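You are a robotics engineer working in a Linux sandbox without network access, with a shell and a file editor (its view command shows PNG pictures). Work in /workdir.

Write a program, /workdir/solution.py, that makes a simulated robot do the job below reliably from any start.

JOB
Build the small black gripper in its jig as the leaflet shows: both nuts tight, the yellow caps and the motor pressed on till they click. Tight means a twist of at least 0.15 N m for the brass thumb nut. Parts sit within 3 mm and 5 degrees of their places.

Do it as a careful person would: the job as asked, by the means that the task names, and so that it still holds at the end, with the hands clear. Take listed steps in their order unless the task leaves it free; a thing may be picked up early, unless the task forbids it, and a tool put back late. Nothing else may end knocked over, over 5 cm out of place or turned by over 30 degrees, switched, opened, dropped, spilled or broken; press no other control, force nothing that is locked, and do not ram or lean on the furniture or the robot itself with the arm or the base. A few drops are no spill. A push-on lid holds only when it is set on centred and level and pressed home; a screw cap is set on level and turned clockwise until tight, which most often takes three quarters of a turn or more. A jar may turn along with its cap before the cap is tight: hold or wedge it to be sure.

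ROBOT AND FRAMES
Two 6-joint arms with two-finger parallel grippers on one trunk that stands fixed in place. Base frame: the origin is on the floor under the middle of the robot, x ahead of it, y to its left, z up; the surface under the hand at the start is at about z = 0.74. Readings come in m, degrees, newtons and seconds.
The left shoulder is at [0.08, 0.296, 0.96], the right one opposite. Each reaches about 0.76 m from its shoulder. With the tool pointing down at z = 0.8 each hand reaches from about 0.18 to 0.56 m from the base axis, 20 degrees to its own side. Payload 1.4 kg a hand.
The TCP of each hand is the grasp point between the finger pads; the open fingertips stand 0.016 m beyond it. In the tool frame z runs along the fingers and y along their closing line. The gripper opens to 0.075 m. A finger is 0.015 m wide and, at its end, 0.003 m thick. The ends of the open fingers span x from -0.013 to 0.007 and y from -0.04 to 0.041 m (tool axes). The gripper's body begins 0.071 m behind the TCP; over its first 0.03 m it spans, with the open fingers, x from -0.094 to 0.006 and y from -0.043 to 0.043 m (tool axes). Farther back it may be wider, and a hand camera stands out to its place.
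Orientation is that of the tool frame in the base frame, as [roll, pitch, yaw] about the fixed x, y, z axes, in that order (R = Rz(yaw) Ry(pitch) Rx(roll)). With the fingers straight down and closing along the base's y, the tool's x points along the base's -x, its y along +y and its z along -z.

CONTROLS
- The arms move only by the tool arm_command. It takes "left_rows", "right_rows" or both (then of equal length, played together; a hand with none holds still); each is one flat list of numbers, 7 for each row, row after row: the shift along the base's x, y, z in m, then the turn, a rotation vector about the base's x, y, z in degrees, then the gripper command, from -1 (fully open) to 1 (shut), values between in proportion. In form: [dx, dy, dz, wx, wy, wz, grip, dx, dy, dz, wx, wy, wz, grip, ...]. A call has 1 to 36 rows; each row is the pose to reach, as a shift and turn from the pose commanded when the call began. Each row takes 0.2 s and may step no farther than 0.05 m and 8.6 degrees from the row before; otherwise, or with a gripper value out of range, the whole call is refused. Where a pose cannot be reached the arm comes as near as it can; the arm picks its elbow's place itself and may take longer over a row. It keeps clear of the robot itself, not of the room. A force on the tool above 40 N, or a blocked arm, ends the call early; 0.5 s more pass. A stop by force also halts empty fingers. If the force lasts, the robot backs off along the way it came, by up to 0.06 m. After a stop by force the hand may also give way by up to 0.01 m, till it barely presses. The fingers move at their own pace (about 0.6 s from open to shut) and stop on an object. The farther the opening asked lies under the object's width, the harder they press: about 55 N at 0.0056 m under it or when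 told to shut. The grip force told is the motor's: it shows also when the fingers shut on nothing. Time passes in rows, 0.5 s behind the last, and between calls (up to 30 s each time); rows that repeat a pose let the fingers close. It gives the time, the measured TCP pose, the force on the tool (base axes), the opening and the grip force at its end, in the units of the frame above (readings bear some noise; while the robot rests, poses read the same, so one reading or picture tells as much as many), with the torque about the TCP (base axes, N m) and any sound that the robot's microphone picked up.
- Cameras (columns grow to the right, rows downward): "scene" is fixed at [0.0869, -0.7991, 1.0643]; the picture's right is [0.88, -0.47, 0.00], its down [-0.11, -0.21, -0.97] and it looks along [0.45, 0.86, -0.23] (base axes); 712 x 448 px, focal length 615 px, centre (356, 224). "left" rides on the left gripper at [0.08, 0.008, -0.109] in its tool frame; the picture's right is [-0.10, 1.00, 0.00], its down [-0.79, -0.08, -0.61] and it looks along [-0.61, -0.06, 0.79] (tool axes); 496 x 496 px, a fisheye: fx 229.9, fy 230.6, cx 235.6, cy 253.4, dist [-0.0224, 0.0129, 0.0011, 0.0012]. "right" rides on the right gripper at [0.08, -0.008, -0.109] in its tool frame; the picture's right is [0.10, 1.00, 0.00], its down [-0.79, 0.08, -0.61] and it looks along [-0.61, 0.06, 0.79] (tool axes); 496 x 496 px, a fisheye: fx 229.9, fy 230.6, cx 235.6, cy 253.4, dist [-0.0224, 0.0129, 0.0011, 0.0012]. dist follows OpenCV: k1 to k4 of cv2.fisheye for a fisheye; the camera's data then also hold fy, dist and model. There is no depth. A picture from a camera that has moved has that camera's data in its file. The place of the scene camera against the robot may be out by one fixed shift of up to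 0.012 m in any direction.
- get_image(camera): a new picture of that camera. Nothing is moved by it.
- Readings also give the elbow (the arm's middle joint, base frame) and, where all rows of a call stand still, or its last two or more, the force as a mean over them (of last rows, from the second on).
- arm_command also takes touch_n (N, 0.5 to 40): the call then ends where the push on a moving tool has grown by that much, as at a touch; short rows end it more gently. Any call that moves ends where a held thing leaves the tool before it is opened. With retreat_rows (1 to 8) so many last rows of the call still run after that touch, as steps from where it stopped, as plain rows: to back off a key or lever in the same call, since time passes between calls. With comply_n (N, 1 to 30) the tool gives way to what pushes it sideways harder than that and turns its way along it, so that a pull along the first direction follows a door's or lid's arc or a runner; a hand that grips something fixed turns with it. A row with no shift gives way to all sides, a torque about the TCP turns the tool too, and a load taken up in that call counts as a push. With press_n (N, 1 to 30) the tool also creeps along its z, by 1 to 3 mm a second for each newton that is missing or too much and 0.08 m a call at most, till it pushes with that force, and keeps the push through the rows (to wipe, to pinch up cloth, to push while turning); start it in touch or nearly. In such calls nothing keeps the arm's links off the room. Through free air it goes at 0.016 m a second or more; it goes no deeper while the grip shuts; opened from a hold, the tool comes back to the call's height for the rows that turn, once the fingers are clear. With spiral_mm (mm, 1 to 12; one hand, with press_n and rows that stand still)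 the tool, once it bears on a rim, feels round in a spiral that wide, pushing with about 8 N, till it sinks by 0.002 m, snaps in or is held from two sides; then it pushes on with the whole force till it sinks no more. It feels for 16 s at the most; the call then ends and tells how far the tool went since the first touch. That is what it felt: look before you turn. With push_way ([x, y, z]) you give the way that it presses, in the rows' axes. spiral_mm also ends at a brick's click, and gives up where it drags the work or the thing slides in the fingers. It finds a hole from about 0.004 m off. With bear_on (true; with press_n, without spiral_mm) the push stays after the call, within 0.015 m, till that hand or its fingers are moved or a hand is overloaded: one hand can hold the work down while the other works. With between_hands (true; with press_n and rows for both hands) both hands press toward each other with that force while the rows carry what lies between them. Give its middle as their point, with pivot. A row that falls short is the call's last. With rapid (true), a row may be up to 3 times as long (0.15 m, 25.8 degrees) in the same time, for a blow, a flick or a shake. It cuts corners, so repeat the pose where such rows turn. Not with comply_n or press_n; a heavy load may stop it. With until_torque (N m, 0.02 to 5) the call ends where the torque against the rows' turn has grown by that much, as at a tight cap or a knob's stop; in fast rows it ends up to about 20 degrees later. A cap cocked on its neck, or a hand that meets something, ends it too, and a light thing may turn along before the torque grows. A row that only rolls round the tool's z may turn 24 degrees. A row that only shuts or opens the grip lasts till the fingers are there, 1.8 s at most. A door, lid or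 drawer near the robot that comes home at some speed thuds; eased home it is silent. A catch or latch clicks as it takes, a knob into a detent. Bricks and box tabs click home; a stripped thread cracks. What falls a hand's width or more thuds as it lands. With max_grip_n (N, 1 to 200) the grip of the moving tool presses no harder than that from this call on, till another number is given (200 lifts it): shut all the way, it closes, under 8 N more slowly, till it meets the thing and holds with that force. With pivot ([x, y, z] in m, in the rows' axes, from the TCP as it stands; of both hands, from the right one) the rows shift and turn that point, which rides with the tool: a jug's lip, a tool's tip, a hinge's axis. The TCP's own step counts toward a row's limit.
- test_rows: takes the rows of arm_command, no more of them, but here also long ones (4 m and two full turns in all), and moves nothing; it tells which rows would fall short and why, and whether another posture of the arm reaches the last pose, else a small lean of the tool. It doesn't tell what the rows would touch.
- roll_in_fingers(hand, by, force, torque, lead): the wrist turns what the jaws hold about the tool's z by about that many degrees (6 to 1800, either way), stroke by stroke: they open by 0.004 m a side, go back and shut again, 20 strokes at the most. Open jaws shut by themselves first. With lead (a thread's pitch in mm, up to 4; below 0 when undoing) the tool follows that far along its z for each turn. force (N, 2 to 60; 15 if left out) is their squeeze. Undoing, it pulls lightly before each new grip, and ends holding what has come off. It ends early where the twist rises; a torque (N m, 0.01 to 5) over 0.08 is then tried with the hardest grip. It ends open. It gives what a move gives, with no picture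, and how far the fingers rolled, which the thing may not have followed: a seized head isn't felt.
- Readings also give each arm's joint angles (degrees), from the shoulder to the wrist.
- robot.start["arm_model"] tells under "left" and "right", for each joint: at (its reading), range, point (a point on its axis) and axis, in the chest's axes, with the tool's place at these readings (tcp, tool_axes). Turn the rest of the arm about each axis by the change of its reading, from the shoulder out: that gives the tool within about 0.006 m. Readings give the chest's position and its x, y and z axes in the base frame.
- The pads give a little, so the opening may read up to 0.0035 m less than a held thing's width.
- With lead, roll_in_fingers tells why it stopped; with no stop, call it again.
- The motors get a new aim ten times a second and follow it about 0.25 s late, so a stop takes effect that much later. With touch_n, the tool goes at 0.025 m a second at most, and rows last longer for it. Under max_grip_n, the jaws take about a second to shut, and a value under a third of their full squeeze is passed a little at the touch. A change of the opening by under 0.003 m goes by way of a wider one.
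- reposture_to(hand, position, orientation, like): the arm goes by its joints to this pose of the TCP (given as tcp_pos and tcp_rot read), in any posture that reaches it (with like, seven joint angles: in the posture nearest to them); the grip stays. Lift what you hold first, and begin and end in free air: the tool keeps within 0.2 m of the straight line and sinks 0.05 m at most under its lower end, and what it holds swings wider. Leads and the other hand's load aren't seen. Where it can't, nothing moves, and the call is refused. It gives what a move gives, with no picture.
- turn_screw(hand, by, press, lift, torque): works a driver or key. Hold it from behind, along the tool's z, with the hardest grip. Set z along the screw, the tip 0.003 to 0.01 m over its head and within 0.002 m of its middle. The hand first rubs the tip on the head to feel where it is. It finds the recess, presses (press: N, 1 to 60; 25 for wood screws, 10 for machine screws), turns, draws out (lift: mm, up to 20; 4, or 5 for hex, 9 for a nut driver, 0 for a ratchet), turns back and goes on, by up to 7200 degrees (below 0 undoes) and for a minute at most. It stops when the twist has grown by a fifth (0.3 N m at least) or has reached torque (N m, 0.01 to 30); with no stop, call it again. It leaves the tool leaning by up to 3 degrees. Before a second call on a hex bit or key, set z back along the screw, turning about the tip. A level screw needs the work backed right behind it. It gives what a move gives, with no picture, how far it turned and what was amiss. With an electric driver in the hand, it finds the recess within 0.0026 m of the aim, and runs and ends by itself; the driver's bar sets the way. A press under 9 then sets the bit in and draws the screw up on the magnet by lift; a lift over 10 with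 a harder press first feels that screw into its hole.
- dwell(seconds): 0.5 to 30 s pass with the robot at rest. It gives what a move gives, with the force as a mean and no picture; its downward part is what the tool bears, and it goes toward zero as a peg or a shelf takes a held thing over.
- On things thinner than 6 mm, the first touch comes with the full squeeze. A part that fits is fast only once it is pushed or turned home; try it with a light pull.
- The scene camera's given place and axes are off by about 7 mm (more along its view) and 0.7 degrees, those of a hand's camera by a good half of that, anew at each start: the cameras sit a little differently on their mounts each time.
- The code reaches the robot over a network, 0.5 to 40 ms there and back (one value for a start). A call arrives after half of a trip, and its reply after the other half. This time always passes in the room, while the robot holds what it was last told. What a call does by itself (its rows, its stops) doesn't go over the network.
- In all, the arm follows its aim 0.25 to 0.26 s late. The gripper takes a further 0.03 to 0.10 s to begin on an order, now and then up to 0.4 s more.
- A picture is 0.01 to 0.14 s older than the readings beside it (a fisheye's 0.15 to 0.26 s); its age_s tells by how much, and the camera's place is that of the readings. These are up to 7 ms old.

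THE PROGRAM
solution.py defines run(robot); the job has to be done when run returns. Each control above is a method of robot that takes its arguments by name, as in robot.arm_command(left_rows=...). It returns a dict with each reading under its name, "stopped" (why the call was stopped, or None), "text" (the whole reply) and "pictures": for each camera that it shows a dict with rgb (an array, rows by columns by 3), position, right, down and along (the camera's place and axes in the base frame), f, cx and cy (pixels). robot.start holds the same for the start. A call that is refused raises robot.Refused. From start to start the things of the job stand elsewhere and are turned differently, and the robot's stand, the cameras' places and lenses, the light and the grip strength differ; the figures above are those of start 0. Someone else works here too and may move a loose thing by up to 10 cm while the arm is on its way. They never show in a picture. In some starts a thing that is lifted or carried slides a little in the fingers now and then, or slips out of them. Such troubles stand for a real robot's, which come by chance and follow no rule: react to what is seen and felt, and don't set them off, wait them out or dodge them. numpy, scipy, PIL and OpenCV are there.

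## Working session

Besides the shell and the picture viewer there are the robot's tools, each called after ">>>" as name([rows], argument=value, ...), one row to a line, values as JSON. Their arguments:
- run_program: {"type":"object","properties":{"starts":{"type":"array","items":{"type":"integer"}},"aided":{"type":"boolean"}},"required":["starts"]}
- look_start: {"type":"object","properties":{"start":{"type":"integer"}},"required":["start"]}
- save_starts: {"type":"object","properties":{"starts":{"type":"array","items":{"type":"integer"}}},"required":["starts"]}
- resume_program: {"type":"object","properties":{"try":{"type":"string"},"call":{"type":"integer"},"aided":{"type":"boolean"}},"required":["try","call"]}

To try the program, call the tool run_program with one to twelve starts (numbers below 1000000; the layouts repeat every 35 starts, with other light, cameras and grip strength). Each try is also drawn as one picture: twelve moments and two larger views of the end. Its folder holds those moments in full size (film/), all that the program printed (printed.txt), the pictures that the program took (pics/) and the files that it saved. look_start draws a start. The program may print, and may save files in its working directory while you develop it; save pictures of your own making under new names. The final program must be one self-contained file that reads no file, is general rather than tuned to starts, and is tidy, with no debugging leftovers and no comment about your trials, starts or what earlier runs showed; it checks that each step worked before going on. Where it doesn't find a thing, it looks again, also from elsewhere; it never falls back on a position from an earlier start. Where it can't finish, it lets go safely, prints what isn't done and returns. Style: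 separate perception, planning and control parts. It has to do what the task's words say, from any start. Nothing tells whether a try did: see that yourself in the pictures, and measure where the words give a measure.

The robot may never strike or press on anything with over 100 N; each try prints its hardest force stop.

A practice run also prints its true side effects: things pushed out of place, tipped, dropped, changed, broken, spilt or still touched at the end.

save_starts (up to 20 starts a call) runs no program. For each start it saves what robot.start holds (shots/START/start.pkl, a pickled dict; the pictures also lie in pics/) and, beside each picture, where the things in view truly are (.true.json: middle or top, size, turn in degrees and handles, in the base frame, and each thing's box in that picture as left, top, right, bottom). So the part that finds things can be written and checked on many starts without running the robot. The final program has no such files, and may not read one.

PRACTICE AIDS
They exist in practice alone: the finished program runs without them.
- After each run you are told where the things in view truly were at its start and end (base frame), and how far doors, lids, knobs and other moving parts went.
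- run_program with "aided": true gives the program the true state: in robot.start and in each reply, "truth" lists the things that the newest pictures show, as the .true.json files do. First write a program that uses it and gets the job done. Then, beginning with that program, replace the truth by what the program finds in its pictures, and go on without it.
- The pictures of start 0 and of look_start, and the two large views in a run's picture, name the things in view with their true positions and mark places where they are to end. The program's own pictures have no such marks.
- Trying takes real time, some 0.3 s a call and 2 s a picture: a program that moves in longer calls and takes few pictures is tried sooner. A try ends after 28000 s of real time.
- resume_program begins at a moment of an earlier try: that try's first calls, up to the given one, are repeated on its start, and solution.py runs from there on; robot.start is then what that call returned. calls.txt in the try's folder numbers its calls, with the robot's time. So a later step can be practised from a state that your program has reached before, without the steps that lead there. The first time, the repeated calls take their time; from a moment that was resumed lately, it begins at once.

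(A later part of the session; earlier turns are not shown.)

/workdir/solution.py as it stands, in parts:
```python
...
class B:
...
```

View /tmp/a.png

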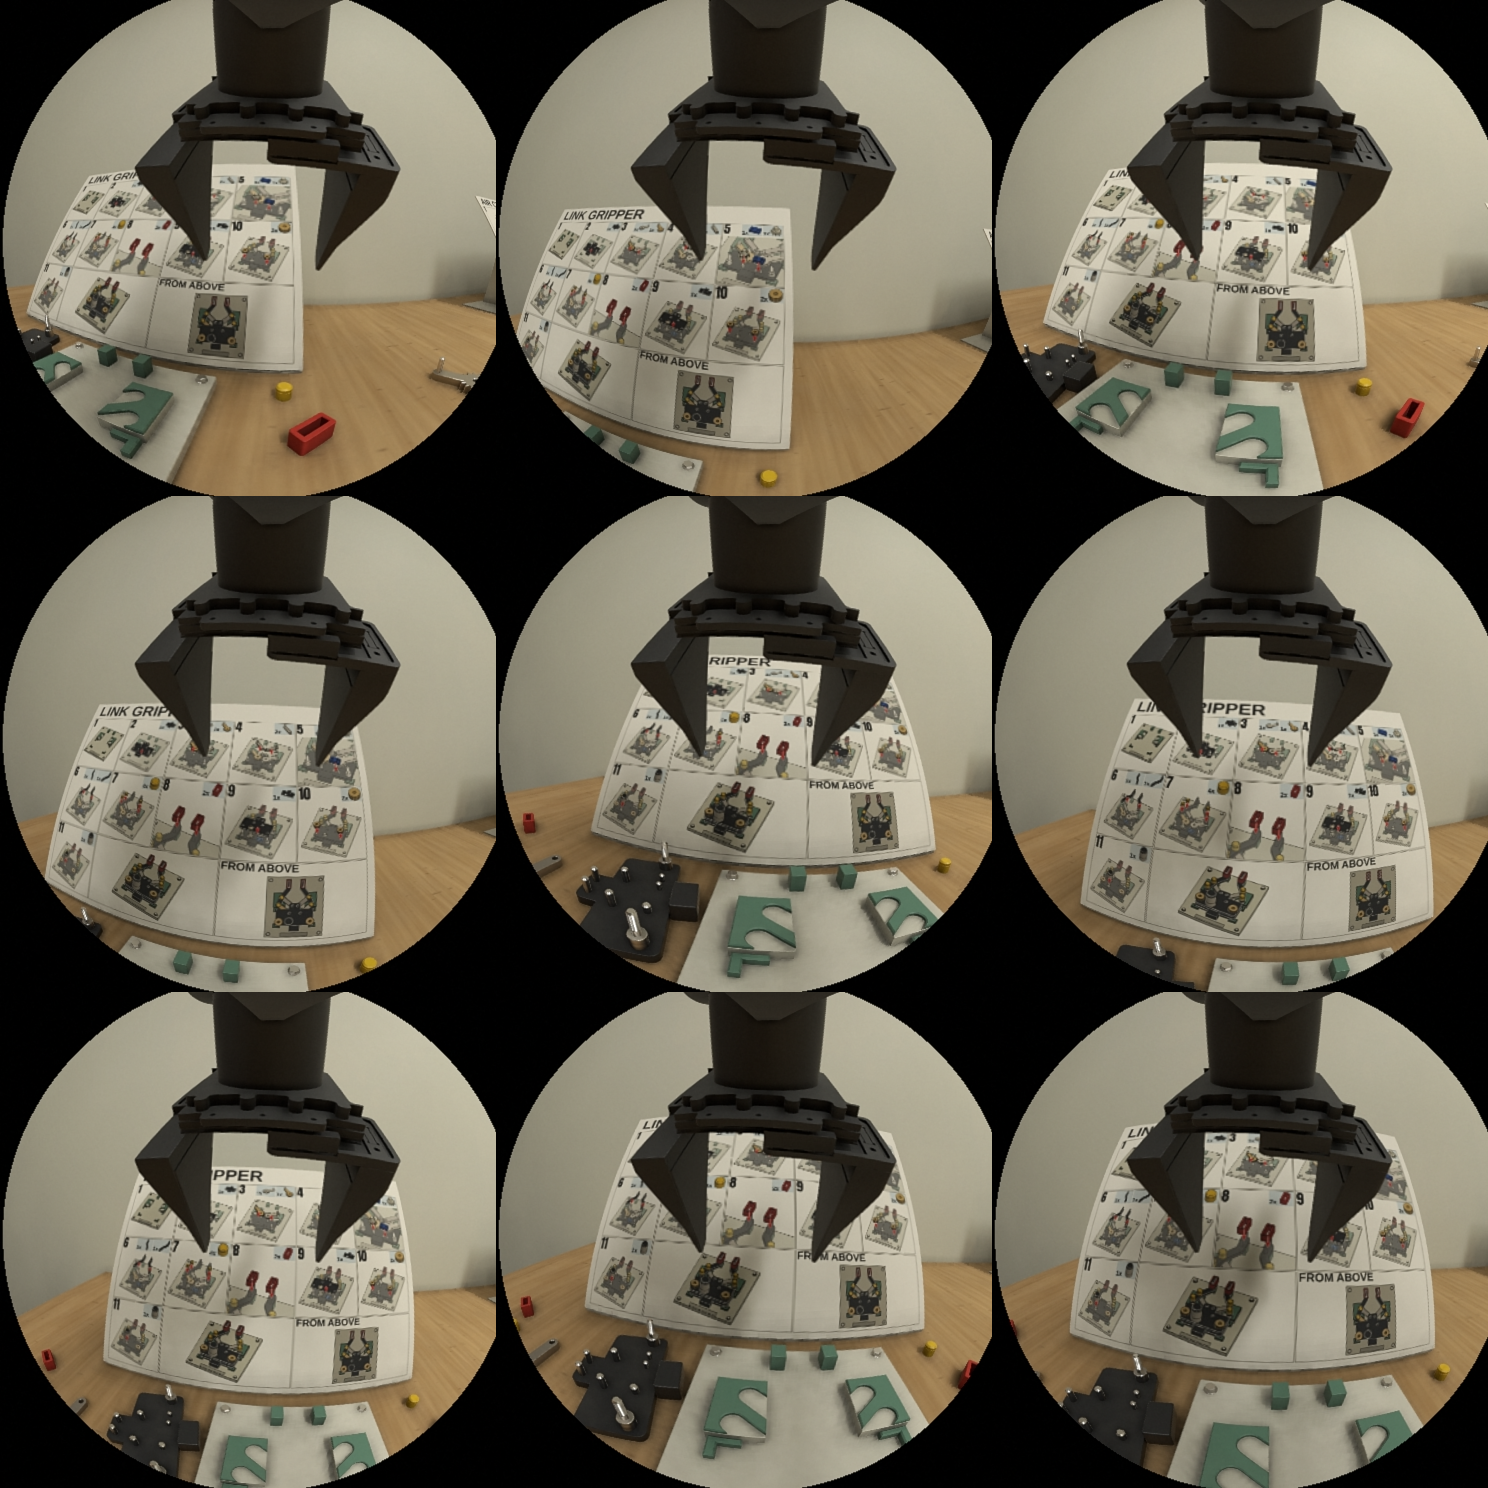

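```bash
cd /workdir; python3 -c "
import pickle,json,numpy as np
np.set_printoptions(precision=3,suppress=True,linewidth=200)
for i in range(20):
    s=pickle.load(open(f'shots/{i}/start.pkl','rb'))
    T={}
    for c in ['scene','left','right']:
        for t in json.load(open(f'shots/{i}/pics/000_{c}.true.json'))['things']:
            T[(t['name'],tuple(t['centre']))]=t
    ch=np.array(s['chest position']);A=np.array(s['chest axes'])
    sh=[ch+A.T@np.array(s['arm_model'][h]['point'][0]) for h in('left','right')]
    d=sorted((round(float(min(np.linalg.norm((np.array(t['centre'])-x)[:2]) for x in sh)),2)) for t in T.values())
    P=np.array([t['centre'] for t in T.values()])
    p=s['pictures']['left'];q=s['pictures']['right']
    print(i,ch,A[0],sh[0],s['left_tcp_pos'],s['right_tcp_pos'],s['left_tcp_rot'],'tz',min(t['foot_top_z'][0] for t in T.values()))
    print('     ',p['f'],p['fy'],p['cx'],p['cy'],p['dist'],q['f'],q['cx'],q['cy'],d[:2],d[-5:],P.min(0)[:2],P.max(0)[:2], set(t['name'] for t in T.values())-{'brass gear link','brass thumb nut','drive pinion','finger pad','gear sensor','gripper body','gripper cover','idler link','left gripper finger','right gripper finger','pin cap','steel gear link'})
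"
python3 -c "
import cv2,numpy as np
ims=[cv2.rotate(cv2.imread(f'shots/{i}/pics/000_{c}.png'),cv2.ROTATE_180) for i in (1,2,6,7,8,9) for c in ('left','right')]
cv2.imwrite('/tmp/a.png',np.vstack([np.hstack(ims[i:i+4]) for i in range(0,12,4)]))
"
```

```text
0 [-0.   -0.    0.96] [1. 0. 0.] [0.06  0.3   0.919] [0.3181, 0.2354, 1.005] [0.3214, -0.0908, 0.9621] [179.7, 0.0, -180.0] tz 0.74
      229.9 230.6 235.6 253.4 [-0.022  0.013  0.001  0.001] 229.9 235.6 253.4 [0.3, 0.31] [0.49, 0.5, 0.51, 0.51, 0.54] [ 0.291 -0.344] [0.584 0.366] set()
1 [0.   0.   0.96] [1. 0. 0.] [0.06  0.3   0.919] [0.2348, 0.4907, 1.0141] [0.2832, -0.428, 0.9593] [179.6, 0.4, -179.9] tz 0.74
      229.9 230.6 235.6 253.4 [-0.022  0.013  0.001  0.001] 229.9 235.6 253.4 [0.2, 0.22] [0.48, 0.5, 0.51, 0.53, 0.58] [ 0.235 -0.442] [0.625 0.437] set()
2 [0.   0.   0.96] [1. 0. 0.] [0.06  0.3   0.919] [0.3198, 0.3299, 0.9627] [0.2999, -0.3921, 0.9603] [179.7, 0.1, 179.6] tz 0.74
      229.9 230.6 235.6 253.4 [-0.022  0.013  0.001  0.001] 229.9 235.6 253.4 [0.21, 0.28] [0.47, 0.48, 0.54, 0.58, 0.63] [ 0.262 -0.357] [0.66  0.569] set()
3 [-0.   -0.    0.96] [1. 0. 0.] [0.06  0.3   0.919] [0.3411, 0.1987, 0.9626] [0.3065, -0.1307, 0.9623] [-179.6, -0.1, -180.0] tz 0.74
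      229.9 230.6 235.6 253.4 [-0.022  0.013  0.001  0.001] 229.9 235.6 253.4 [0.2, 0.2] [0.47, 0.54, 0.55, 0.57, 0.58] [ 0.222 -0.37 ] [0.616 0.383] set()
4 [-0.   -0.    0.96] [1. 0. 0.] [0.06  0.3   0.919] [0.2225, 0.506, 0.9941] [0.2917, -0.4158, 0.9978] [178.9, -0.2, -179.9] tz 0.74
      229.9 230.6 235.6 253.4 [-0.022  0.013  0.001  0.001] 229.9 235.6 253.4 [0.23, 0.27] [0.51, 0.52, 0.53, 0.58, 0.58] [ 0.285 -0.276] [0.637 0.462] set()
5 [0.   0.   0.96] [1. 0. 0.] [0.06  0.3   0.919] [0.3232, 0.2261, 1.0116] [0.311, -0.119, 0.9616] [-179.7, -0.2, 180.0] tz 0.74
      229.9 230.6 235.6 253.4 [-0.022  0.013  0.001  0.001] 229.9 235.6 253.4 [0.27, 0.3] [0.52, 0.56, 0.57, 0.58, 0.61] [ 0.303 -0.372] [0.664 0.561] set()
6 [-0.    0.    0.96] [1. 0. 0.] [0.06  0.3   0.919] [0.3502, 0.1825, 0.9622] [0.3138, -0.1132, 0.9622] [-179.8, 0.0, -180.0] tz 0.74
      229.9 230.6 235.6 253.4 [-0.022  0.013  0.001  0.001] 229.9 235.6 253.4 [0.27, 0.28] [0.55, 0.59, 0.59, 0.61, 0.62] [ 0.325 -0.396] [0.683 0.384] set()
7 [0.   0.   0.96] [1. 0. 0.] [0.06  0.3   0.919] [0.2807, 0.2784, 0.9928] [0.3126, -0.3645, 0.9605] [179.8, 0.0, 180.0] tz 0.74
      229.9 230.6 235.6 253.4 [-0.022  0.013  0.001  0.001] 229.9 235.6 253.4 [0.25, 0.25] [0.43, 0.5, 0.56, 0.58, 0.59] [ 0.255 -0.265] [0.63 0.55] set()
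8 [ 0.   -0.    0.96] [1. 0. 0.] [0.06  0.3   0.919] [0.3165, 0.2369, 0.9623] [0.3149, -0.1115, 0.9622] [179.7, -0.1, -180.0] tz 0.74
      229.9 230.6 235.6 253.4 [-0.022  0.013  0.001  0.001] 229.9 235.6 253.4 [0.3, 0.35] [0.53, 0.54, 0.55, 0.55, 0.65] [ 0.361 -0.299] [0.671 0.516] set()
9 [ 0.   -0.    0.96] [1. 0. 0.] [0.06  0.3   0.919] [0.2967, 0.4062, 0.9608] [0.2139, -0.5127, 0.962] [179.2, -0.1, -179.8] tz 0.74
      229.9 230.6 235.6 253.4 [-0.022  0.013  0.001  0.001] 229.9 235.6 253.4 [0.32, 0.33] [0.49, 0.55, 0.57, 0.57, 0.6] [ 0.34  -0.567] [0.614 0.32 ] set()
10 [ 0.   -0.    0.96] [1. 0. 0.] [0.06  0.3   0.919] [0.3227, 0.2278, 0.9907] [0.2905, -0.4153, 0.9871] [179.6, -0.1, -180.0] tz 0.74
      229.9 230.6 235.6 253.4 [-0.022  0.013  0.001  0.001] 229.9 235.6 253.4 [0.22, 0.32] [0.47, 0.5, 0.54, 0.57, 0.61] [ 0.279 -0.448] [0.654 0.436] set()
11 [-0.    0.    0.96] [1. 0. 0.] [0.06  0.3   0.919] [0.3027, 0.1401, 0.9631] [0.3192, -0.0964, 0.9619] [-179.8, -0.1, 180.0] tz 0.74
      229.9 230.6 235.6 253.4 [-0.022  0.013  0.001  0.001] 229.9 235.6 253.4 [0.21, 0.24] [0.47, 0.49, 0.58, 0.59, 0.62] [ 0.265 -0.377] [0.65  0.398] set()
12 [0.   0.   0.96] [1. 0. 0.] [0.06  0.3   0.919] [0.2417, 0.4882, 0.9619] [0.3098, -0.1234, 0.9624] [179.4, -0.2, -179.9] tz 0.74
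      229.9 230.6 235.6 253.4 [-0.022  0.013  0.001  0.001] 229.9 235.6 253.4 [0.32, 0.35] [0.59, 0.59, 0.62, 0.63, 0.64] [ 0.34  -0.273] [0.673 0.472] set()
13 [ 0.   -0.    0.96] [1. 0. 0.] [0.06  0.3   0.919] [0.2621, 0.4642, 1.0005] [0.2609, -0.4612, 1.0041] [179.2, 0.0, -179.8] tz 0.74
      229.9 230.6 235.6 253.4 [-0.022  0.013  0.001  0.001] 229.9 235.6 253.4 [0.26, 0.28] [0.5, 0.5, 0.6, 0.62, 0.68] [ 0.321 -0.432] [0.738 0.448] set()
14 [0.   0.   0.96] [1. 0. 0.] [0.06  0.3   0.919] [0.2389, 0.4865, 0.9895] [0.2791, -0.4346, 0.9587] [179.2, 0.0, 180.0] tz 0.74
      229.9 230.6 235.6 253.4 [-0.022  0.013  0.001  0.001] 229.9 235.6 253.4 [0.22, 0.29] [0.51, 0.53, 0.54, 0.56, 0.58] [ 0.278 -0.397] [0.641 0.428] set()
15 [-0.   -0.    0.96] [1. 0. 0.] [0.06  0.3   0.919] [0.3427, 0.1963, 0.9618] [0.2845, -0.4261, 0.9596] [-180.0, -0.1, -180.0] tz 0.74
      229.9 230.6 235.6 253.4 [-0.022  0.013  0.001  0.001] 229.9 235.6 253.4 [0.24, 0.35] [0.58, 0.63, 0.65, 0.67, 0.67] [ 0.295 -0.419] [0.728 0.456] set()
16 [ 0.   -0.    0.96] [1. 0. 0.] [0.06  0.3   0.919] [0.3074, 0.128, 0.9998] [0.2694, -0.454, 0.9606] [-180.0, -0.4, 179.8] tz 0.74
      229.9 230.6 235.6 253.4 [-0.022  0.013  0.001  0.001] 229.9 235.6 253.4 [0.24, 0.33] [0.5, 0.53, 0.53, 0.59, 0.7] [ 0.276 -0.397] [0.752 0.418] set()
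17 [0.   0.   0.96] [1. 0. 0.] [0.06  0.3   0.919] [0.3125, 0.2424, 0.9977] [0.2979, -0.4064, 0.9599] [179.7, 0.0, -179.9] tz 0.74
      229.9 230.6 235.6 253.4 [-0.022  0.013  0.001  0.001] 229.9 235.6 253.4 [0.32, 0.33] [0.59, 0.6, 0.6, 0.61, 0.68] [ 0.361 -0.371] [0.732 0.479] set()
18 [ 0.   -0.    0.96] [1. 0. 0.] [0.06  0.3   0.919] [0.3206, 0.231, 1.0125] [0.2916, -0.4159, 0.9602] [179.9, 0.0, -180.0] tz 0.74
      229.9 230.6 235.6 253.4 [-0.022  0.013  0.001  0.001] 229.9 235.6 253.4 [0.21, 0.24] [0.45, 0.45, 0.47, 0.53, 0.58] [ 0.243 -0.398] [0.637 0.51 ] set()
19 [ 0.   -0.    0.96] [1. 0. 0.] [0.06  0.3   0.919] [0.2656, 0.4629, 0.9616] [0.299, -0.148, 1.013] [179.0, 0.0, -179.8] tz 0.74
      229.9 230.6 235.6 253.4 [-0.022  0.013  0.001  0.001] 229.9 235.6 253.4 [0.28, 0.33] [0.51, 0.54, 0.58, 0.61, 0.64] [ 0.334 -0.498] [0.683 0.365] set()
```

View /tmp/a.png

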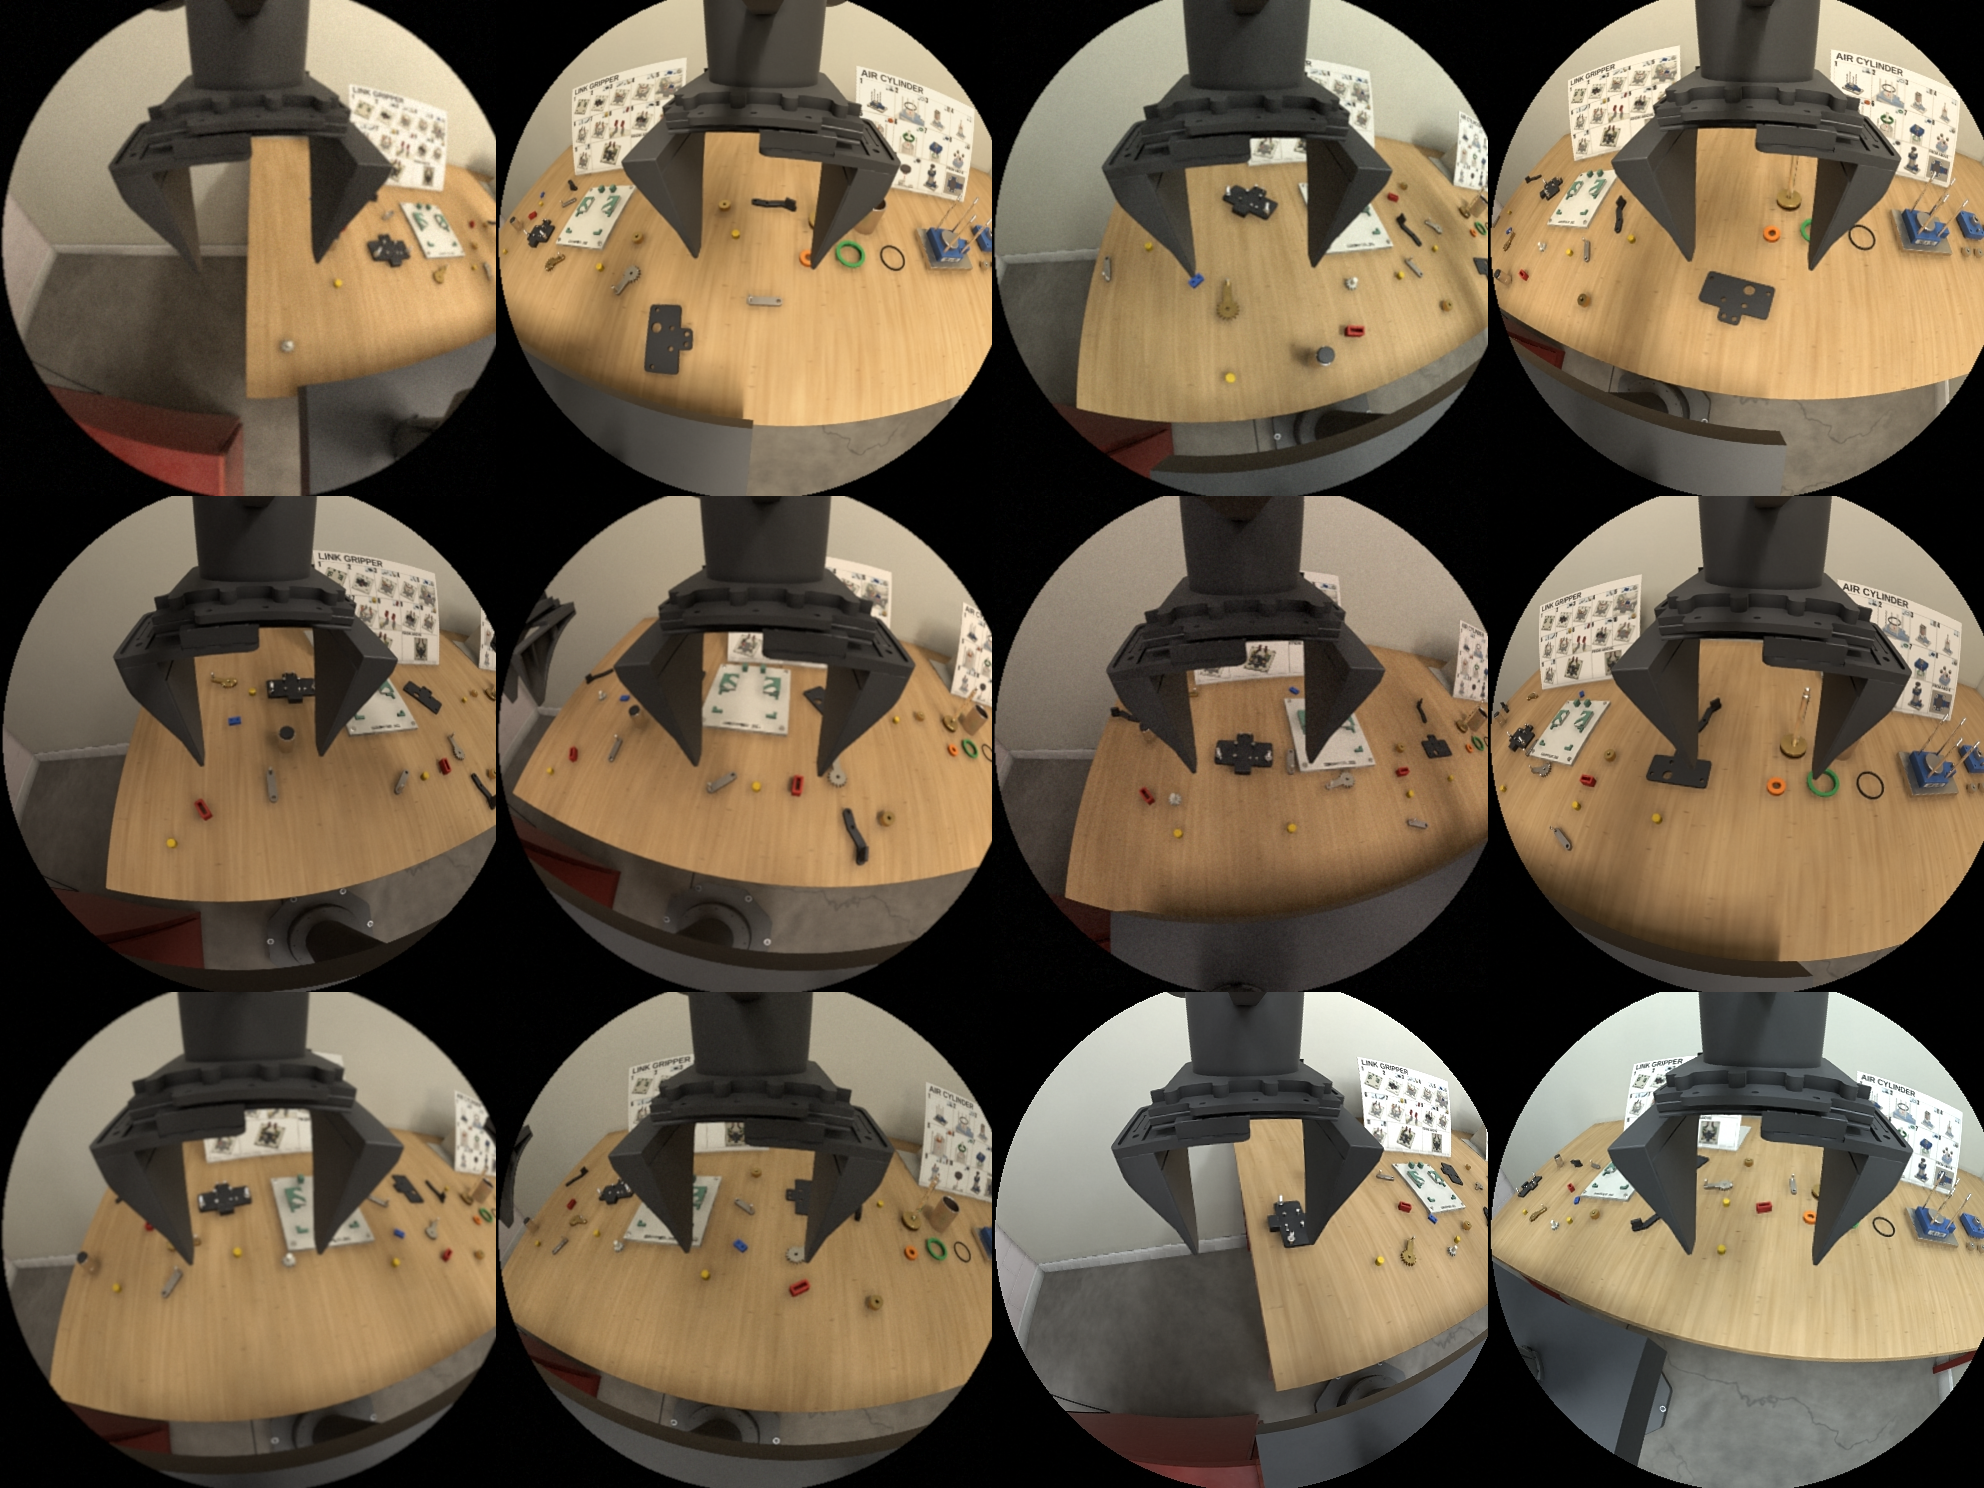

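```bash
cd /workdir; cat > dev/rect0.py <<'EOF'
import pickle,cv2,numpy as np
def proj(p,P):
    d=P-p['position'];x=d@p['right'];y=d@p['down'];z=d@p['along']
    return p['cx']+p['f']*x/z,p['cy']+p['f']*y/z
ims=[]
for i in range(20):
    s=pickle.load(open(f'shots/{i}/start.pkl','rb'));p=s['pictures']['scene']
    X,Y=np.meshgrid(np.arange(0.85,0.3,-0.0015),np.arange(0.3,-0.25,-0.0015),indexing='ij')
    u,v=proj(p,np.stack([X,Y,0*X+0.752],-1))
    im=cv2.remap(p['rgb'][...,::-1].copy(),u.astype('f4'),v.astype('f4'),cv2.INTER_CUBIC)
    for x in (0.4,0.5,0.6,0.7,0.8): cv2.line(im,(0,int((0.85-x)/0.0015)),(400,int((0.85-x)/0.0015)),(255,0,0) if x!=0.6 else (0,0,255),1)
    for y in (0.2,0.1,0,-.1,-.2): cv2.line(im,(int((0.3-y)/0.0015),0),(int((0.3-y)/0.0015),400),(255,0,0) if y else (0,0,255),1)
    cv2.putText(im,str(i),(5,25),0,1,(0,255,255),2)
    ims.append(im)
cv2.imwrite('/tmp/a.png',np.vstack([np.hstack(ims[i:i+5]) for i in range(0,20,5)]))
EOF
python3 dev/rect0.py; python3 - <<'EOF'
import pickle,numpy as np
np.set_printoptions(precision=5,suppress=True,linewidth=200)
L=[]
for i in range(20):
  s=pickle.load(open(f'/workdir/shots/{i}/start.pkl','rb'))
  for h in('left','right'):
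    m=s['arm_model'][h];P=np.array(m['point']);A=np.array(m['axis']);q=np.radians(m['at']);T=np.array(m['tool_axes']);t=np.array(m['tcp'])
    n=A[1];r=np.cross(n,[0,0,1])
    def loc(v,a): # along, up for pitch a from vertical
        d=r*np.sin(a)+np.array([0,0,1])*np.cos(a);u=np.cross(d,n);return [v@d,v@u,v@n]
    L.append([(P[1]-P[0])@r,(P[1]-P[0])@n]+loc(P[3]-P[1],q[1])+loc(P[4]-P[3],q[1]+q[3])+loc(P[5]-P[4],q[1]+q[3]+q[4])+loc(P[6]-P[4],q[1]+q[3]+q[4])+list(T@(t-P[6])))
L=np.array(L);print(L[::2].mean(0));print(L[1::2].mean(0));print(L.std(0))
EOF
```

```text
[ 0.02    -0.00003  0.264    0.00001  0.       0.245    0.05999  0.00001  0.07398  0.03951  0.00002  0.1093   0.00001  0.00015  0.04402  0.00001  0.13099]
[ 0.02001  0.00002  0.26399  0.       0.       0.24501  0.06001  0.       0.07401  0.0395  -0.00003  0.1093  -0.      -0.00025  0.04401  0.00001  0.13101]
[0.00003 0.00004 0.00002 0.00004 0.00004 0.00004 0.00005 0.00003 0.00004 0.00004 0.00004 0.00002 0.00004 0.00033 0.00003 0.00005 0.00004]
```

View /tmp/a.png

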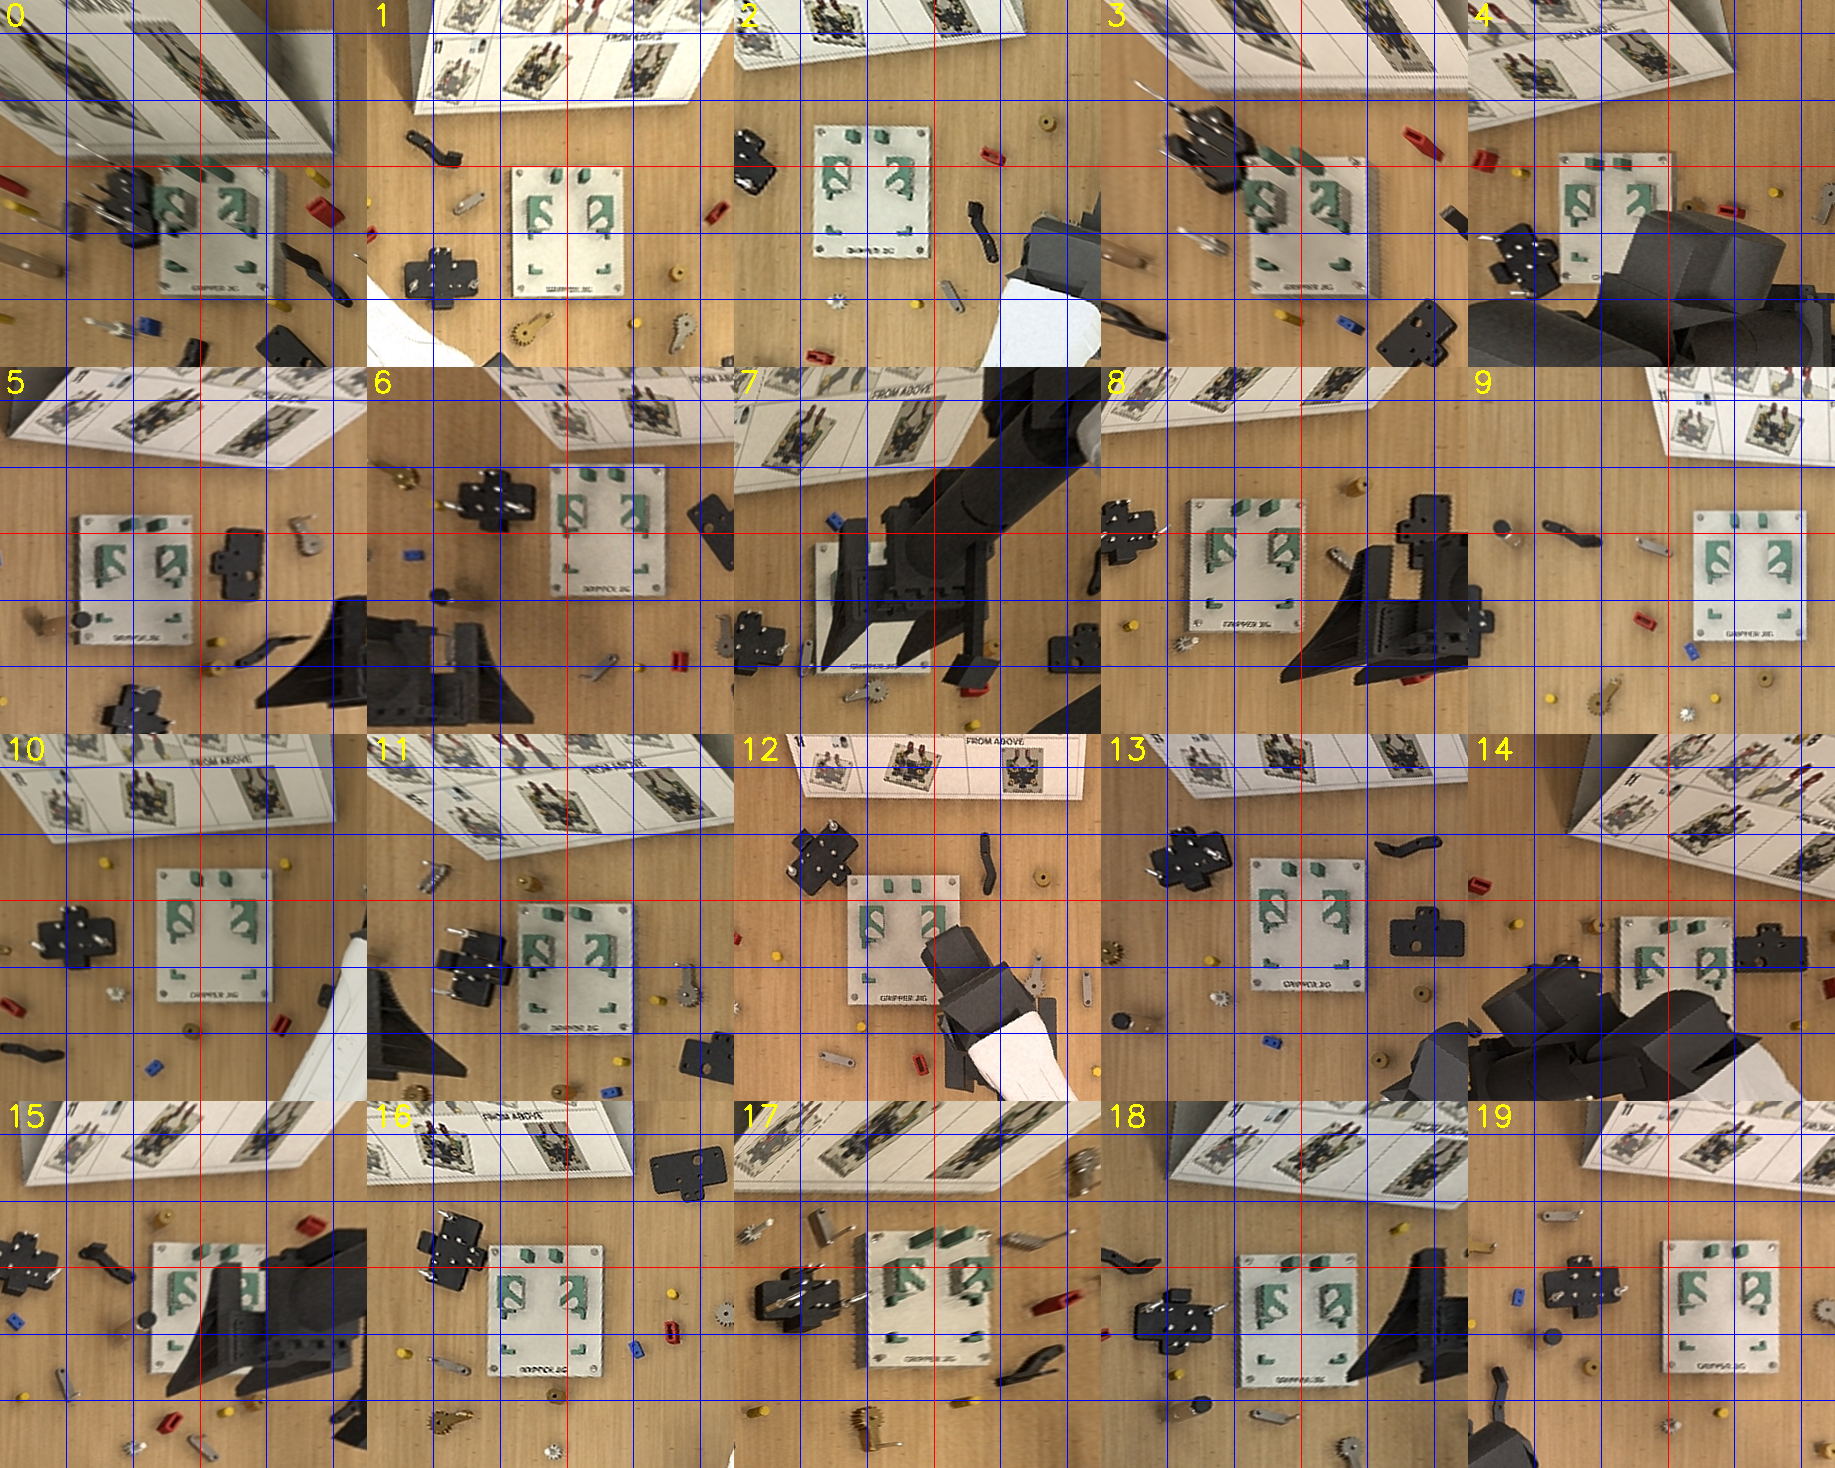

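```bash
cd /workdir; cat > dev/kin0.py <<'EOF'
import numpy as np, pickle, time
from scipy.spatial.transform import Rotation as Rot
SIDE={'left':-1.,'right':1.}
LIM=np.radians([[-140,140],[-88,118],[15,175],[-88,88],[-88,88],[-118,118]])
def rx(a): c,s=np.cos(a),np.sin(a); return np.array([[1,0,0],[0,c,-s],[0,s,c]])
def ry(a): c,s=np.cos(a),np.sin(a); return np.array([[c,0,s],[0,1,0],[-s,0,c]])
def rz(a): c,s=np.cos(a),np.sin(a); return np.array([[c,-s,0],[s,c,0],[0,0,1]])
def pose(R=None,p=(0,0,0)):
    T=np.eye(4)
    if R is not None: T[:3,:3]=R
    T[:3,3]=p; return T
def inv(T): return pose(T[:3,:3].T,-T[:3,:3].T@T[:3,3])
def base(h): return np.array([0.06,-0.3*SIDE[h],0.9602])
def fk(h,a):
    R=rz(a[0]); p=base(h)+R@[0.02,0,0]
    R=R@ry(a[1]); p=p+R@[0,0,0.264]
    R=R@ry(a[2]); p=p+R@[-0.06,0,0.245]
    R=R@ry(a[3]); p=p+R@[0,0,0.074]
    R=R@rx(a[4])@rz(a[5]); p=p+R@[0.044,0,0.1663]
    return pose(R,p)
L2=np.hypot(0.245,0.06); B2=np.arctan2(0.06,0.245)
def ik(h,T,margin=2):
    R=T[:3,:3]; W=T[:3,3]-R@[0.044,0,0.1663]-base(h)
    az=np.arctan2(W[1],W[0]); M=rz(-az)@R; z=M[:,2]
    a5=np.arcsin(-z[1]); t=np.arctan2(z[0],z[2])%(2*np.pi)
    N=(ry(t)@rx(a5)).T@M; a6=np.arctan2(N[1,0],N[0,0])
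    r=np.hypot(W[0],W[1])-0.02-0.074*np.sin(t); zz=W[2]-0.074*np.cos(t)
    c=(r*r+zz*zz-0.264**2-L2**2)/(2*0.264*L2)
    if abs(c)>1: return None
    e=np.arccos(c); q2=np.arctan2(r,zz)-np.arctan2(L2*np.sin(e),0.264+L2*np.cos(e)); q3=e+B2
    a=np.array([az,q2,q3,t-q2-q3,a5,a6])
    m=np.radians(margin)
    if (a<LIM[:,0]+m).any() or (a>LIM[:,1]-m).any(): return None
    return a
def tool(yaw,tilt,side=0):
    return rz(np.radians(yaw))@rx(np.radians(side))@ry(np.radians(180-tilt))
def read(o,h): return pose(Rot.from_euler('xyz',o[h+'_tcp_rot'],degrees=True).as_matrix(),o[h+'_tcp_pos'])
def joints(o,h):
    q=o[h+'_joint angles'];s=SIDE[h]
    return np.radians([s*q[0],q[1],q[3],q[4],s*(q[5]-90),s*q[6]])
class Bot:
    def __init__(s,robot):
        s.r=robot; s.last=robot.start; s.log=[]; s.moves=[]
        s.cmd={h:read(s.last,h) for h in SIDE}; s.g={h:-1. for h in SIDE}
    def play(s,h,Ts,hold=0,**k):
        Ts=list(Ts)+[Ts[-1]]*hold
        while Ts:
            c=s.cmd[h]; part,Ts=Ts[:20],Ts[20:]; rows=[]
            for T in part: rows+=list(T[:3,3]-c[:3,3])+list(Rot.from_matrix(T[:3,:3]@c[:3,:3].T).as_rotvec(degrees=True))+[s.g[h]]
            t=time.time()
            o=s.r.arm_command(**{h+'_rows':[float(x) for x in rows]},**k)
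            s.cmd[h]=part[-1]; s.last=o; o.pop('truth',None)
            s.moves.append((h,part[-1],o,time.time()-t,len(part)))
            e=np.linalg.norm(read(o,h)[:3,3]-part[-1][:3,3])
            if o['stopped'] or e>0.02:
                print('SHORT',h,e,o['stopped'],[l for l in o['text'].split('\n') if not l.startswith(('left_','right_','chest'))]); s.cmd[h]=read(o,h); break
        return o
    def go(s,h,T,hold=1):
        a0=ik(h,s.cmd[h],-3); a1=ik(h,T)
        if a0 is None: a0=joints(s.last,h)
        if a1 is None: print('unreachable',h,T[:3,3]); return None
        n=1
        while True:
            Ts=[fk(h,a0+(a1-a0)*i/n) for i in range(n+1)]; Ts[0]=s.cmd[h]
            if all(np.linalg.norm(A[:3,3]-B[:3,3])<0.04 and Rot.from_matrix(A[:3,:3].T@B[:3,:3]).magnitude()<np.radians(7) for A,B in zip(Ts,Ts[1:])): break
            n+=1
        zmin=min(Ts[0][2,3],T[2,3])
        for X in Ts[1:-1]: X[2,3]=max(X[2,3],zmin)
        return s.play(h,Ts[1:],hold)
    def pic(s,h,tag):
        t=time.time(); o=s.r.get_image(camera=h)
        s.log.append(dict(tag=tag,hand=h,pic=o['pictures'][h],read={k:v for k,v in s.last.items() if k not in('pictures','text')},cmd=s.cmd.get(h),truth=o.get('truth'),dt=time.time()-t)); return o
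    def save(s): pickle.dump(dict(log=s.log,moves=s.moves),open('log.pkl','wb'))
EOF
python3 - <<'EOF'
import sys;sys.path.insert(0,'/workdir/dev')
from kin0 import *
import cv2
np.set_printoptions(precision=4,suppress=True,linewidth=200)
s=pickle.load(open('/workdir/shots/4/start.pkl','rb'))
for h in SIDE:
    print(fk(h,joints(s,h))-read(s,h),np.degrees(ik(h,read(s,h))-joints(s,h)))
# reach table: fingertip z=0.75; heading relative to radial vs tilt
print('tilt', list(range(-50,51,10)))
for yaw in range(0,181,15):
    row=[]
    for tilt in range(-50,51,10):
        R=tool(yaw,tilt); ok=[r for r in np.arange(0.15,0.8,0.005) if ik('left',pose(R,np.array([0.06+r,0.3,0.75])-R@[0,0,0.012])) is not None]
        row.append('%.2f-%.3f'%(min(ok),max(ok)) if ok else '    --    ')
    print('%3d'%yaw,*row)
for i in range(20):
    r=[]
    for h in SIDE:
        im=cv2.imread(f'/workdir/shots/{i}/pics/000_{h}.png',0).astype('f4')
        g=np.hypot(cv2.Sobel(im,-1,1,0),cv2.Sobel(im,-1,0,1))[200:400,100:400]; b=cv2.GaussianBlur(im,(0,0),1.5); g2=np.hypot(cv2.Sobel(b,-1,1,0),cv2.Sobel(b,-1,0,1))[200:400,100:400]
        r+=[np.percentile(g,99.5)/np.percentile(g2,99.5),(im-b)[430:460,200:260].std(),np.median(im[100:200,150:350])]
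    print(i,np.round(r,2))
EOF
```

```text
[[ 0.     -0.0001 -0.0012  0.    ]
 [-0.0001  0.     -0.0019 -0.0002]
 [ 0.0012 -0.0019 -0.     -0.0002]
 [ 0.      0.      0.      0.    ]] [ 0.013  -0.0901  0.0507 -0.086  -0.0268  0.02  ]
[[-0.      0.0001  0.0013  0.0003]
 [ 0.      0.      0.0008  0.0002]
 [-0.0013  0.0008 -0.      0.0005]
 [ 0.      0.      0.      0.    ]] [-0.0127  0.001   0.1261 -0.0748  0.071  -0.0154]
tilt [-50, -40, -30, -20, -10, 0, 10, 20, 30, 40, 50]
  0 0.15-0.240 0.15-0.290 0.15-0.345 0.15-0.395 0.15-0.445 0.15-0.490 0.15-0.530 0.15-0.575 0.20-0.620 0.25-0.660 0.28-0.700
 15 0.15-0.245 0.15-0.295 0.15-0.350 0.15-0.400 0.15-0.445 0.15-0.490 0.15-0.530 0.15-0.575 0.20-0.620 0.24-0.655 0.27-0.695
 30 0.15-0.260 0.15-0.310 0.15-0.365 0.15-0.410 0.15-0.455 0.15-0.495 0.15-0.530 0.15-0.570 0.18-0.610 0.22-0.645 0.25-0.675
 45 0.15-0.290 0.15-0.340 0.15-0.390 0.15-0.430 0.15-0.465 0.15-0.500 0.15-0.530 0.15-0.565 0.16-0.595 0.18-0.620 0.18-0.650
 60 0.15-0.335 0.15-0.380 0.15-0.420 0.15-0.455 0.15-0.485 0.15-0.510 0.15-0.530 0.15-0.555 0.15-0.575 0.15-0.590 0.15-0.610
 75 0.15-0.395 0.15-0.435 0.15-0.465 0.15-0.485 0.15-0.505 0.15-0.520 0.15-0.530 0.15-0.540 0.15-0.550 0.15-0.555 0.20-0.555
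 90 0.15-0.475 0.15-0.495 0.15-0.510 0.15-0.520 0.15-0.525 0.15-0.530 0.15-0.530 0.15-0.530 0.15-0.525 0.22-0.515 0.35-0.500
105 0.15-0.545 0.15-0.550 0.15-0.555 0.15-0.555 0.15-0.550 0.15-0.540 0.15-0.530 0.15-0.520 0.35-0.500     --         --    
120 0.15-0.615 0.15-0.610 0.15-0.600 0.15-0.585 0.15-0.570 0.15-0.550     --         --         --         --         --    
135 0.15-0.335 0.15-0.330 0.15-0.310 0.17-0.265 0.15-0.200     --         --         --         --         --         --    
150 0.15-0.230     --         --         --         --         --         --         --         --         --         --    
165     --         --         --         --         --         --         --         --         --         --         --    
180     --         --         --         --         --         --         --         --         --         --         --    
0 [  1.58   1.17 110.     1.83   0.62 121.  ]
1 [  1.48   2.    69.     1.8    0.8  180.  ]
2 [  1.61   1.7  149.     1.96   1.11 181.  ]
3 [  1.73   0.92 144.     1.96   1.17 142.  ]
4 [  2.16   0.76 163.     1.52   0.67 133.  ]
5 [  1.47   1.14 148.     1.42   1.07 139.  ]
6 [  1.86   0.78 124.     1.57   0.87 143.  ]
7 [  1.65   2.04 115.     1.96   0.67 140.  ]
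8 [  1.45   0.98 142.     1.65   1.3  131.  ]
9 [  2.1    0.67  68.     1.93   0.64 169.  ]
10 [  1.59   0.76 121.     2.02   1.18 125.  ]
11 [  1.89   0.8  123.     1.4    0.73 121.  ]
12 [  1.64   0.87  89.     1.73   2.19 152.  ]
13 [  1.47   1.05  78.     1.73   1.64 137.  ]
14 [  1.81   0.69  64.     1.71   1.57 136.  ]
15 [  1.51   1.05 142.     2.1    2.11 157.  ]
16 [  1.51   1.07 143.     1.98   0.71 188.  ]
17 [  1.65   1.55 137.     1.98   1.42 163.  ]
18 [  1.58   0.88 127.     1.68   1.11 146.  ]
19 [  1.81   0.92  59.     1.76   0.77 147.  ]
```

```bash
cd /workdir; cat dev/kin0.py > solution.py; cat >> solution.py <<'EOF'
def run(robot):
    b=Bot(robot); rng=np.random.default_rng(0); t0=time.time()
    things=robot.start['truth']+[dict(name='motor',centre=[0.595,0.235,0.76])]
    J=np.array([0.535,-0.12,0.75])
    home={h:pose(tool(0,10),[0.33,-0.33*SIDE[h],0.92]) for h in SIDE}
    for h in SIDE: b.go(h,home[h])
    for h in SIDE:
        for g in (-1,-0.4,0.2,0.7,1):
            b.g[h]=g; b.play(h,[b.cmd[h]],4); b.pic(h,'grip')
        b.g[h]=-1
        for i,t in enumerate(things):
            c=np.array(t['centre'])
            if (c[1]>0)!=(h=='left'): continue
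            d=c-base(h); az=np.degrees(np.arctan2(d[1],d[0]))
            for yaw,off in ((-100,0.03),(-50,0.05),(0,0.075),(0,0.01),(50,0.05),(100,0.03)):
                for tilt,back in [(t_,bk) for bk in (0,0.02,0.04,0.06) for t_ in (10,20,30,0,-10)]:
                    p=c+rz(np.radians(az+yaw))@[off,0,0]-rz(np.radians(az))@[back,0,0]; p[2]=0.81
                    T=pose(tool(az+yaw,tilt),p)
                    if ik(h,T,4) is not None:
                        b.go(h,T); b.pic(h,'%d %s'%(i,t['name'])); break
        V=[]
        while len(V)<(36 if h=='right' else 20):
            d=J-base(h); az=np.degrees(np.arctan2(d[1],d[0]))
            yaw=az+rng.uniform(-115,115)
            T=pose(tool(yaw,rng.uniform(-15,35)),J+[rng.uniform(-0.1,0.1),rng.uniform(-0.08,0.08),rng.uniform(0.05,0.13)])
            if ik(h,T,3) is not None: V.append(T)
        for T in V: b.go(h,T); b.pic(h,'jig')
        b.go(h,home[h]); b.save()
    print(time.time()-t0,len(b.log),np.mean([l['dt'] for l in b.log]),sum(m[3] for m in b.moves),sum(m[4] for m in b.moves),len(b.moves))
EOF
```

```text
(no output)
```

>>> run_program(starts=[9], aided=true)

```text
start 9: the program ran to its end; ended at 484 s after 358 calls; force stops 0; side effects: none; picture: runs/003_start9/film.png
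truly, at the start (base frame, m): gripper body middle [0.481, 0.32, 0.757], turned 179.0 degrees; brass gear link middle [0.367, 0.104, 0.752], turned -39.0 degrees; idler link middle [0.592, 0.03, 0.752], turned 71.0 degrees; left gripper finger middle [0.614, 0.155, 0.753], turned -178.0 degrees; finger pad middle [0.479, 0.043, 0.748], turned 152.0 degrees; steel gear link middle [0.531, -0.399, 0.752], turned 105.0 degrees; idler link middle [0.564, -0.567, 0.752], turned 7.0 degrees; right gripper finger middle [0.405, -0.291, 0.753], turned 28.0 degrees; finger pad middle [0.473, -0.509, 0.748], turned 23.0 degrees; drive pinion middle [0.34, -0.02, 0.751], turned -23.0 degrees; gear sensor middle [0.434, -0.026, 0.744], turned -151.0 degrees; gripper cover middle [0.608, -0.291, 0.743], turned -21.0 degrees; pin cap middle [0.363, -0.063, 0.746], turned 179.0 degrees; pin cap middle [0.363, 0.184, 0.746], turned -148.0 degrees; brass thumb nut middle [0.391, -0.138, 0.748], turned -131.0 degrees; pin cap middle [0.356, -0.451, 0.746], turned 51.0 degrees
truly, at the end (base frame, m): gripper body middle [0.481, 0.32, 0.757], turned 179.0 degrees; brass gear link middle [0.367, 0.104, 0.752], turned -39.0 degrees; idler link middle [0.592, 0.03, 0.752], turned 71.0 degrees; left gripper finger middle [0.614, 0.155, 0.753], turned -178.0 degrees; finger pad middle [0.479, 0.043, 0.748], turned 152.0 degrees; steel gear link middle [0.531, -0.399, 0.752], turned 105.0 degrees; idler link middle [0.564, -0.567, 0.752], turned 7.0 degrees; right gripper finger middle [0.405, -0.291, 0.753], turned 28.0 degrees; finger pad middle [0.473, -0.509, 0.748], turned 23.0 degrees; drive pinion middle [0.34, -0.02, 0.751], turned -23.0 degrees; gear sensor middle [0.434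, -0.026, 0.744], turned -151.0 degrees; gripper cover middle [0.608, -0.291, 0.743], turned -21.0 degrees; pin cap middle [0.378, 0.017, 0.746], turned -174.0 degrees; pin cap middle [0.363, 0.184, 0.746], turned -148.0 degrees; brass thumb nut middle [0.391, -0.138, 0.748], turned -131.0 degrees; pin cap middle [0.356, -0.451, 0.746], turned 51.0 degrees
397.0409412384033 167 0.8096553180032148 260.6480333805084 1900 191
```

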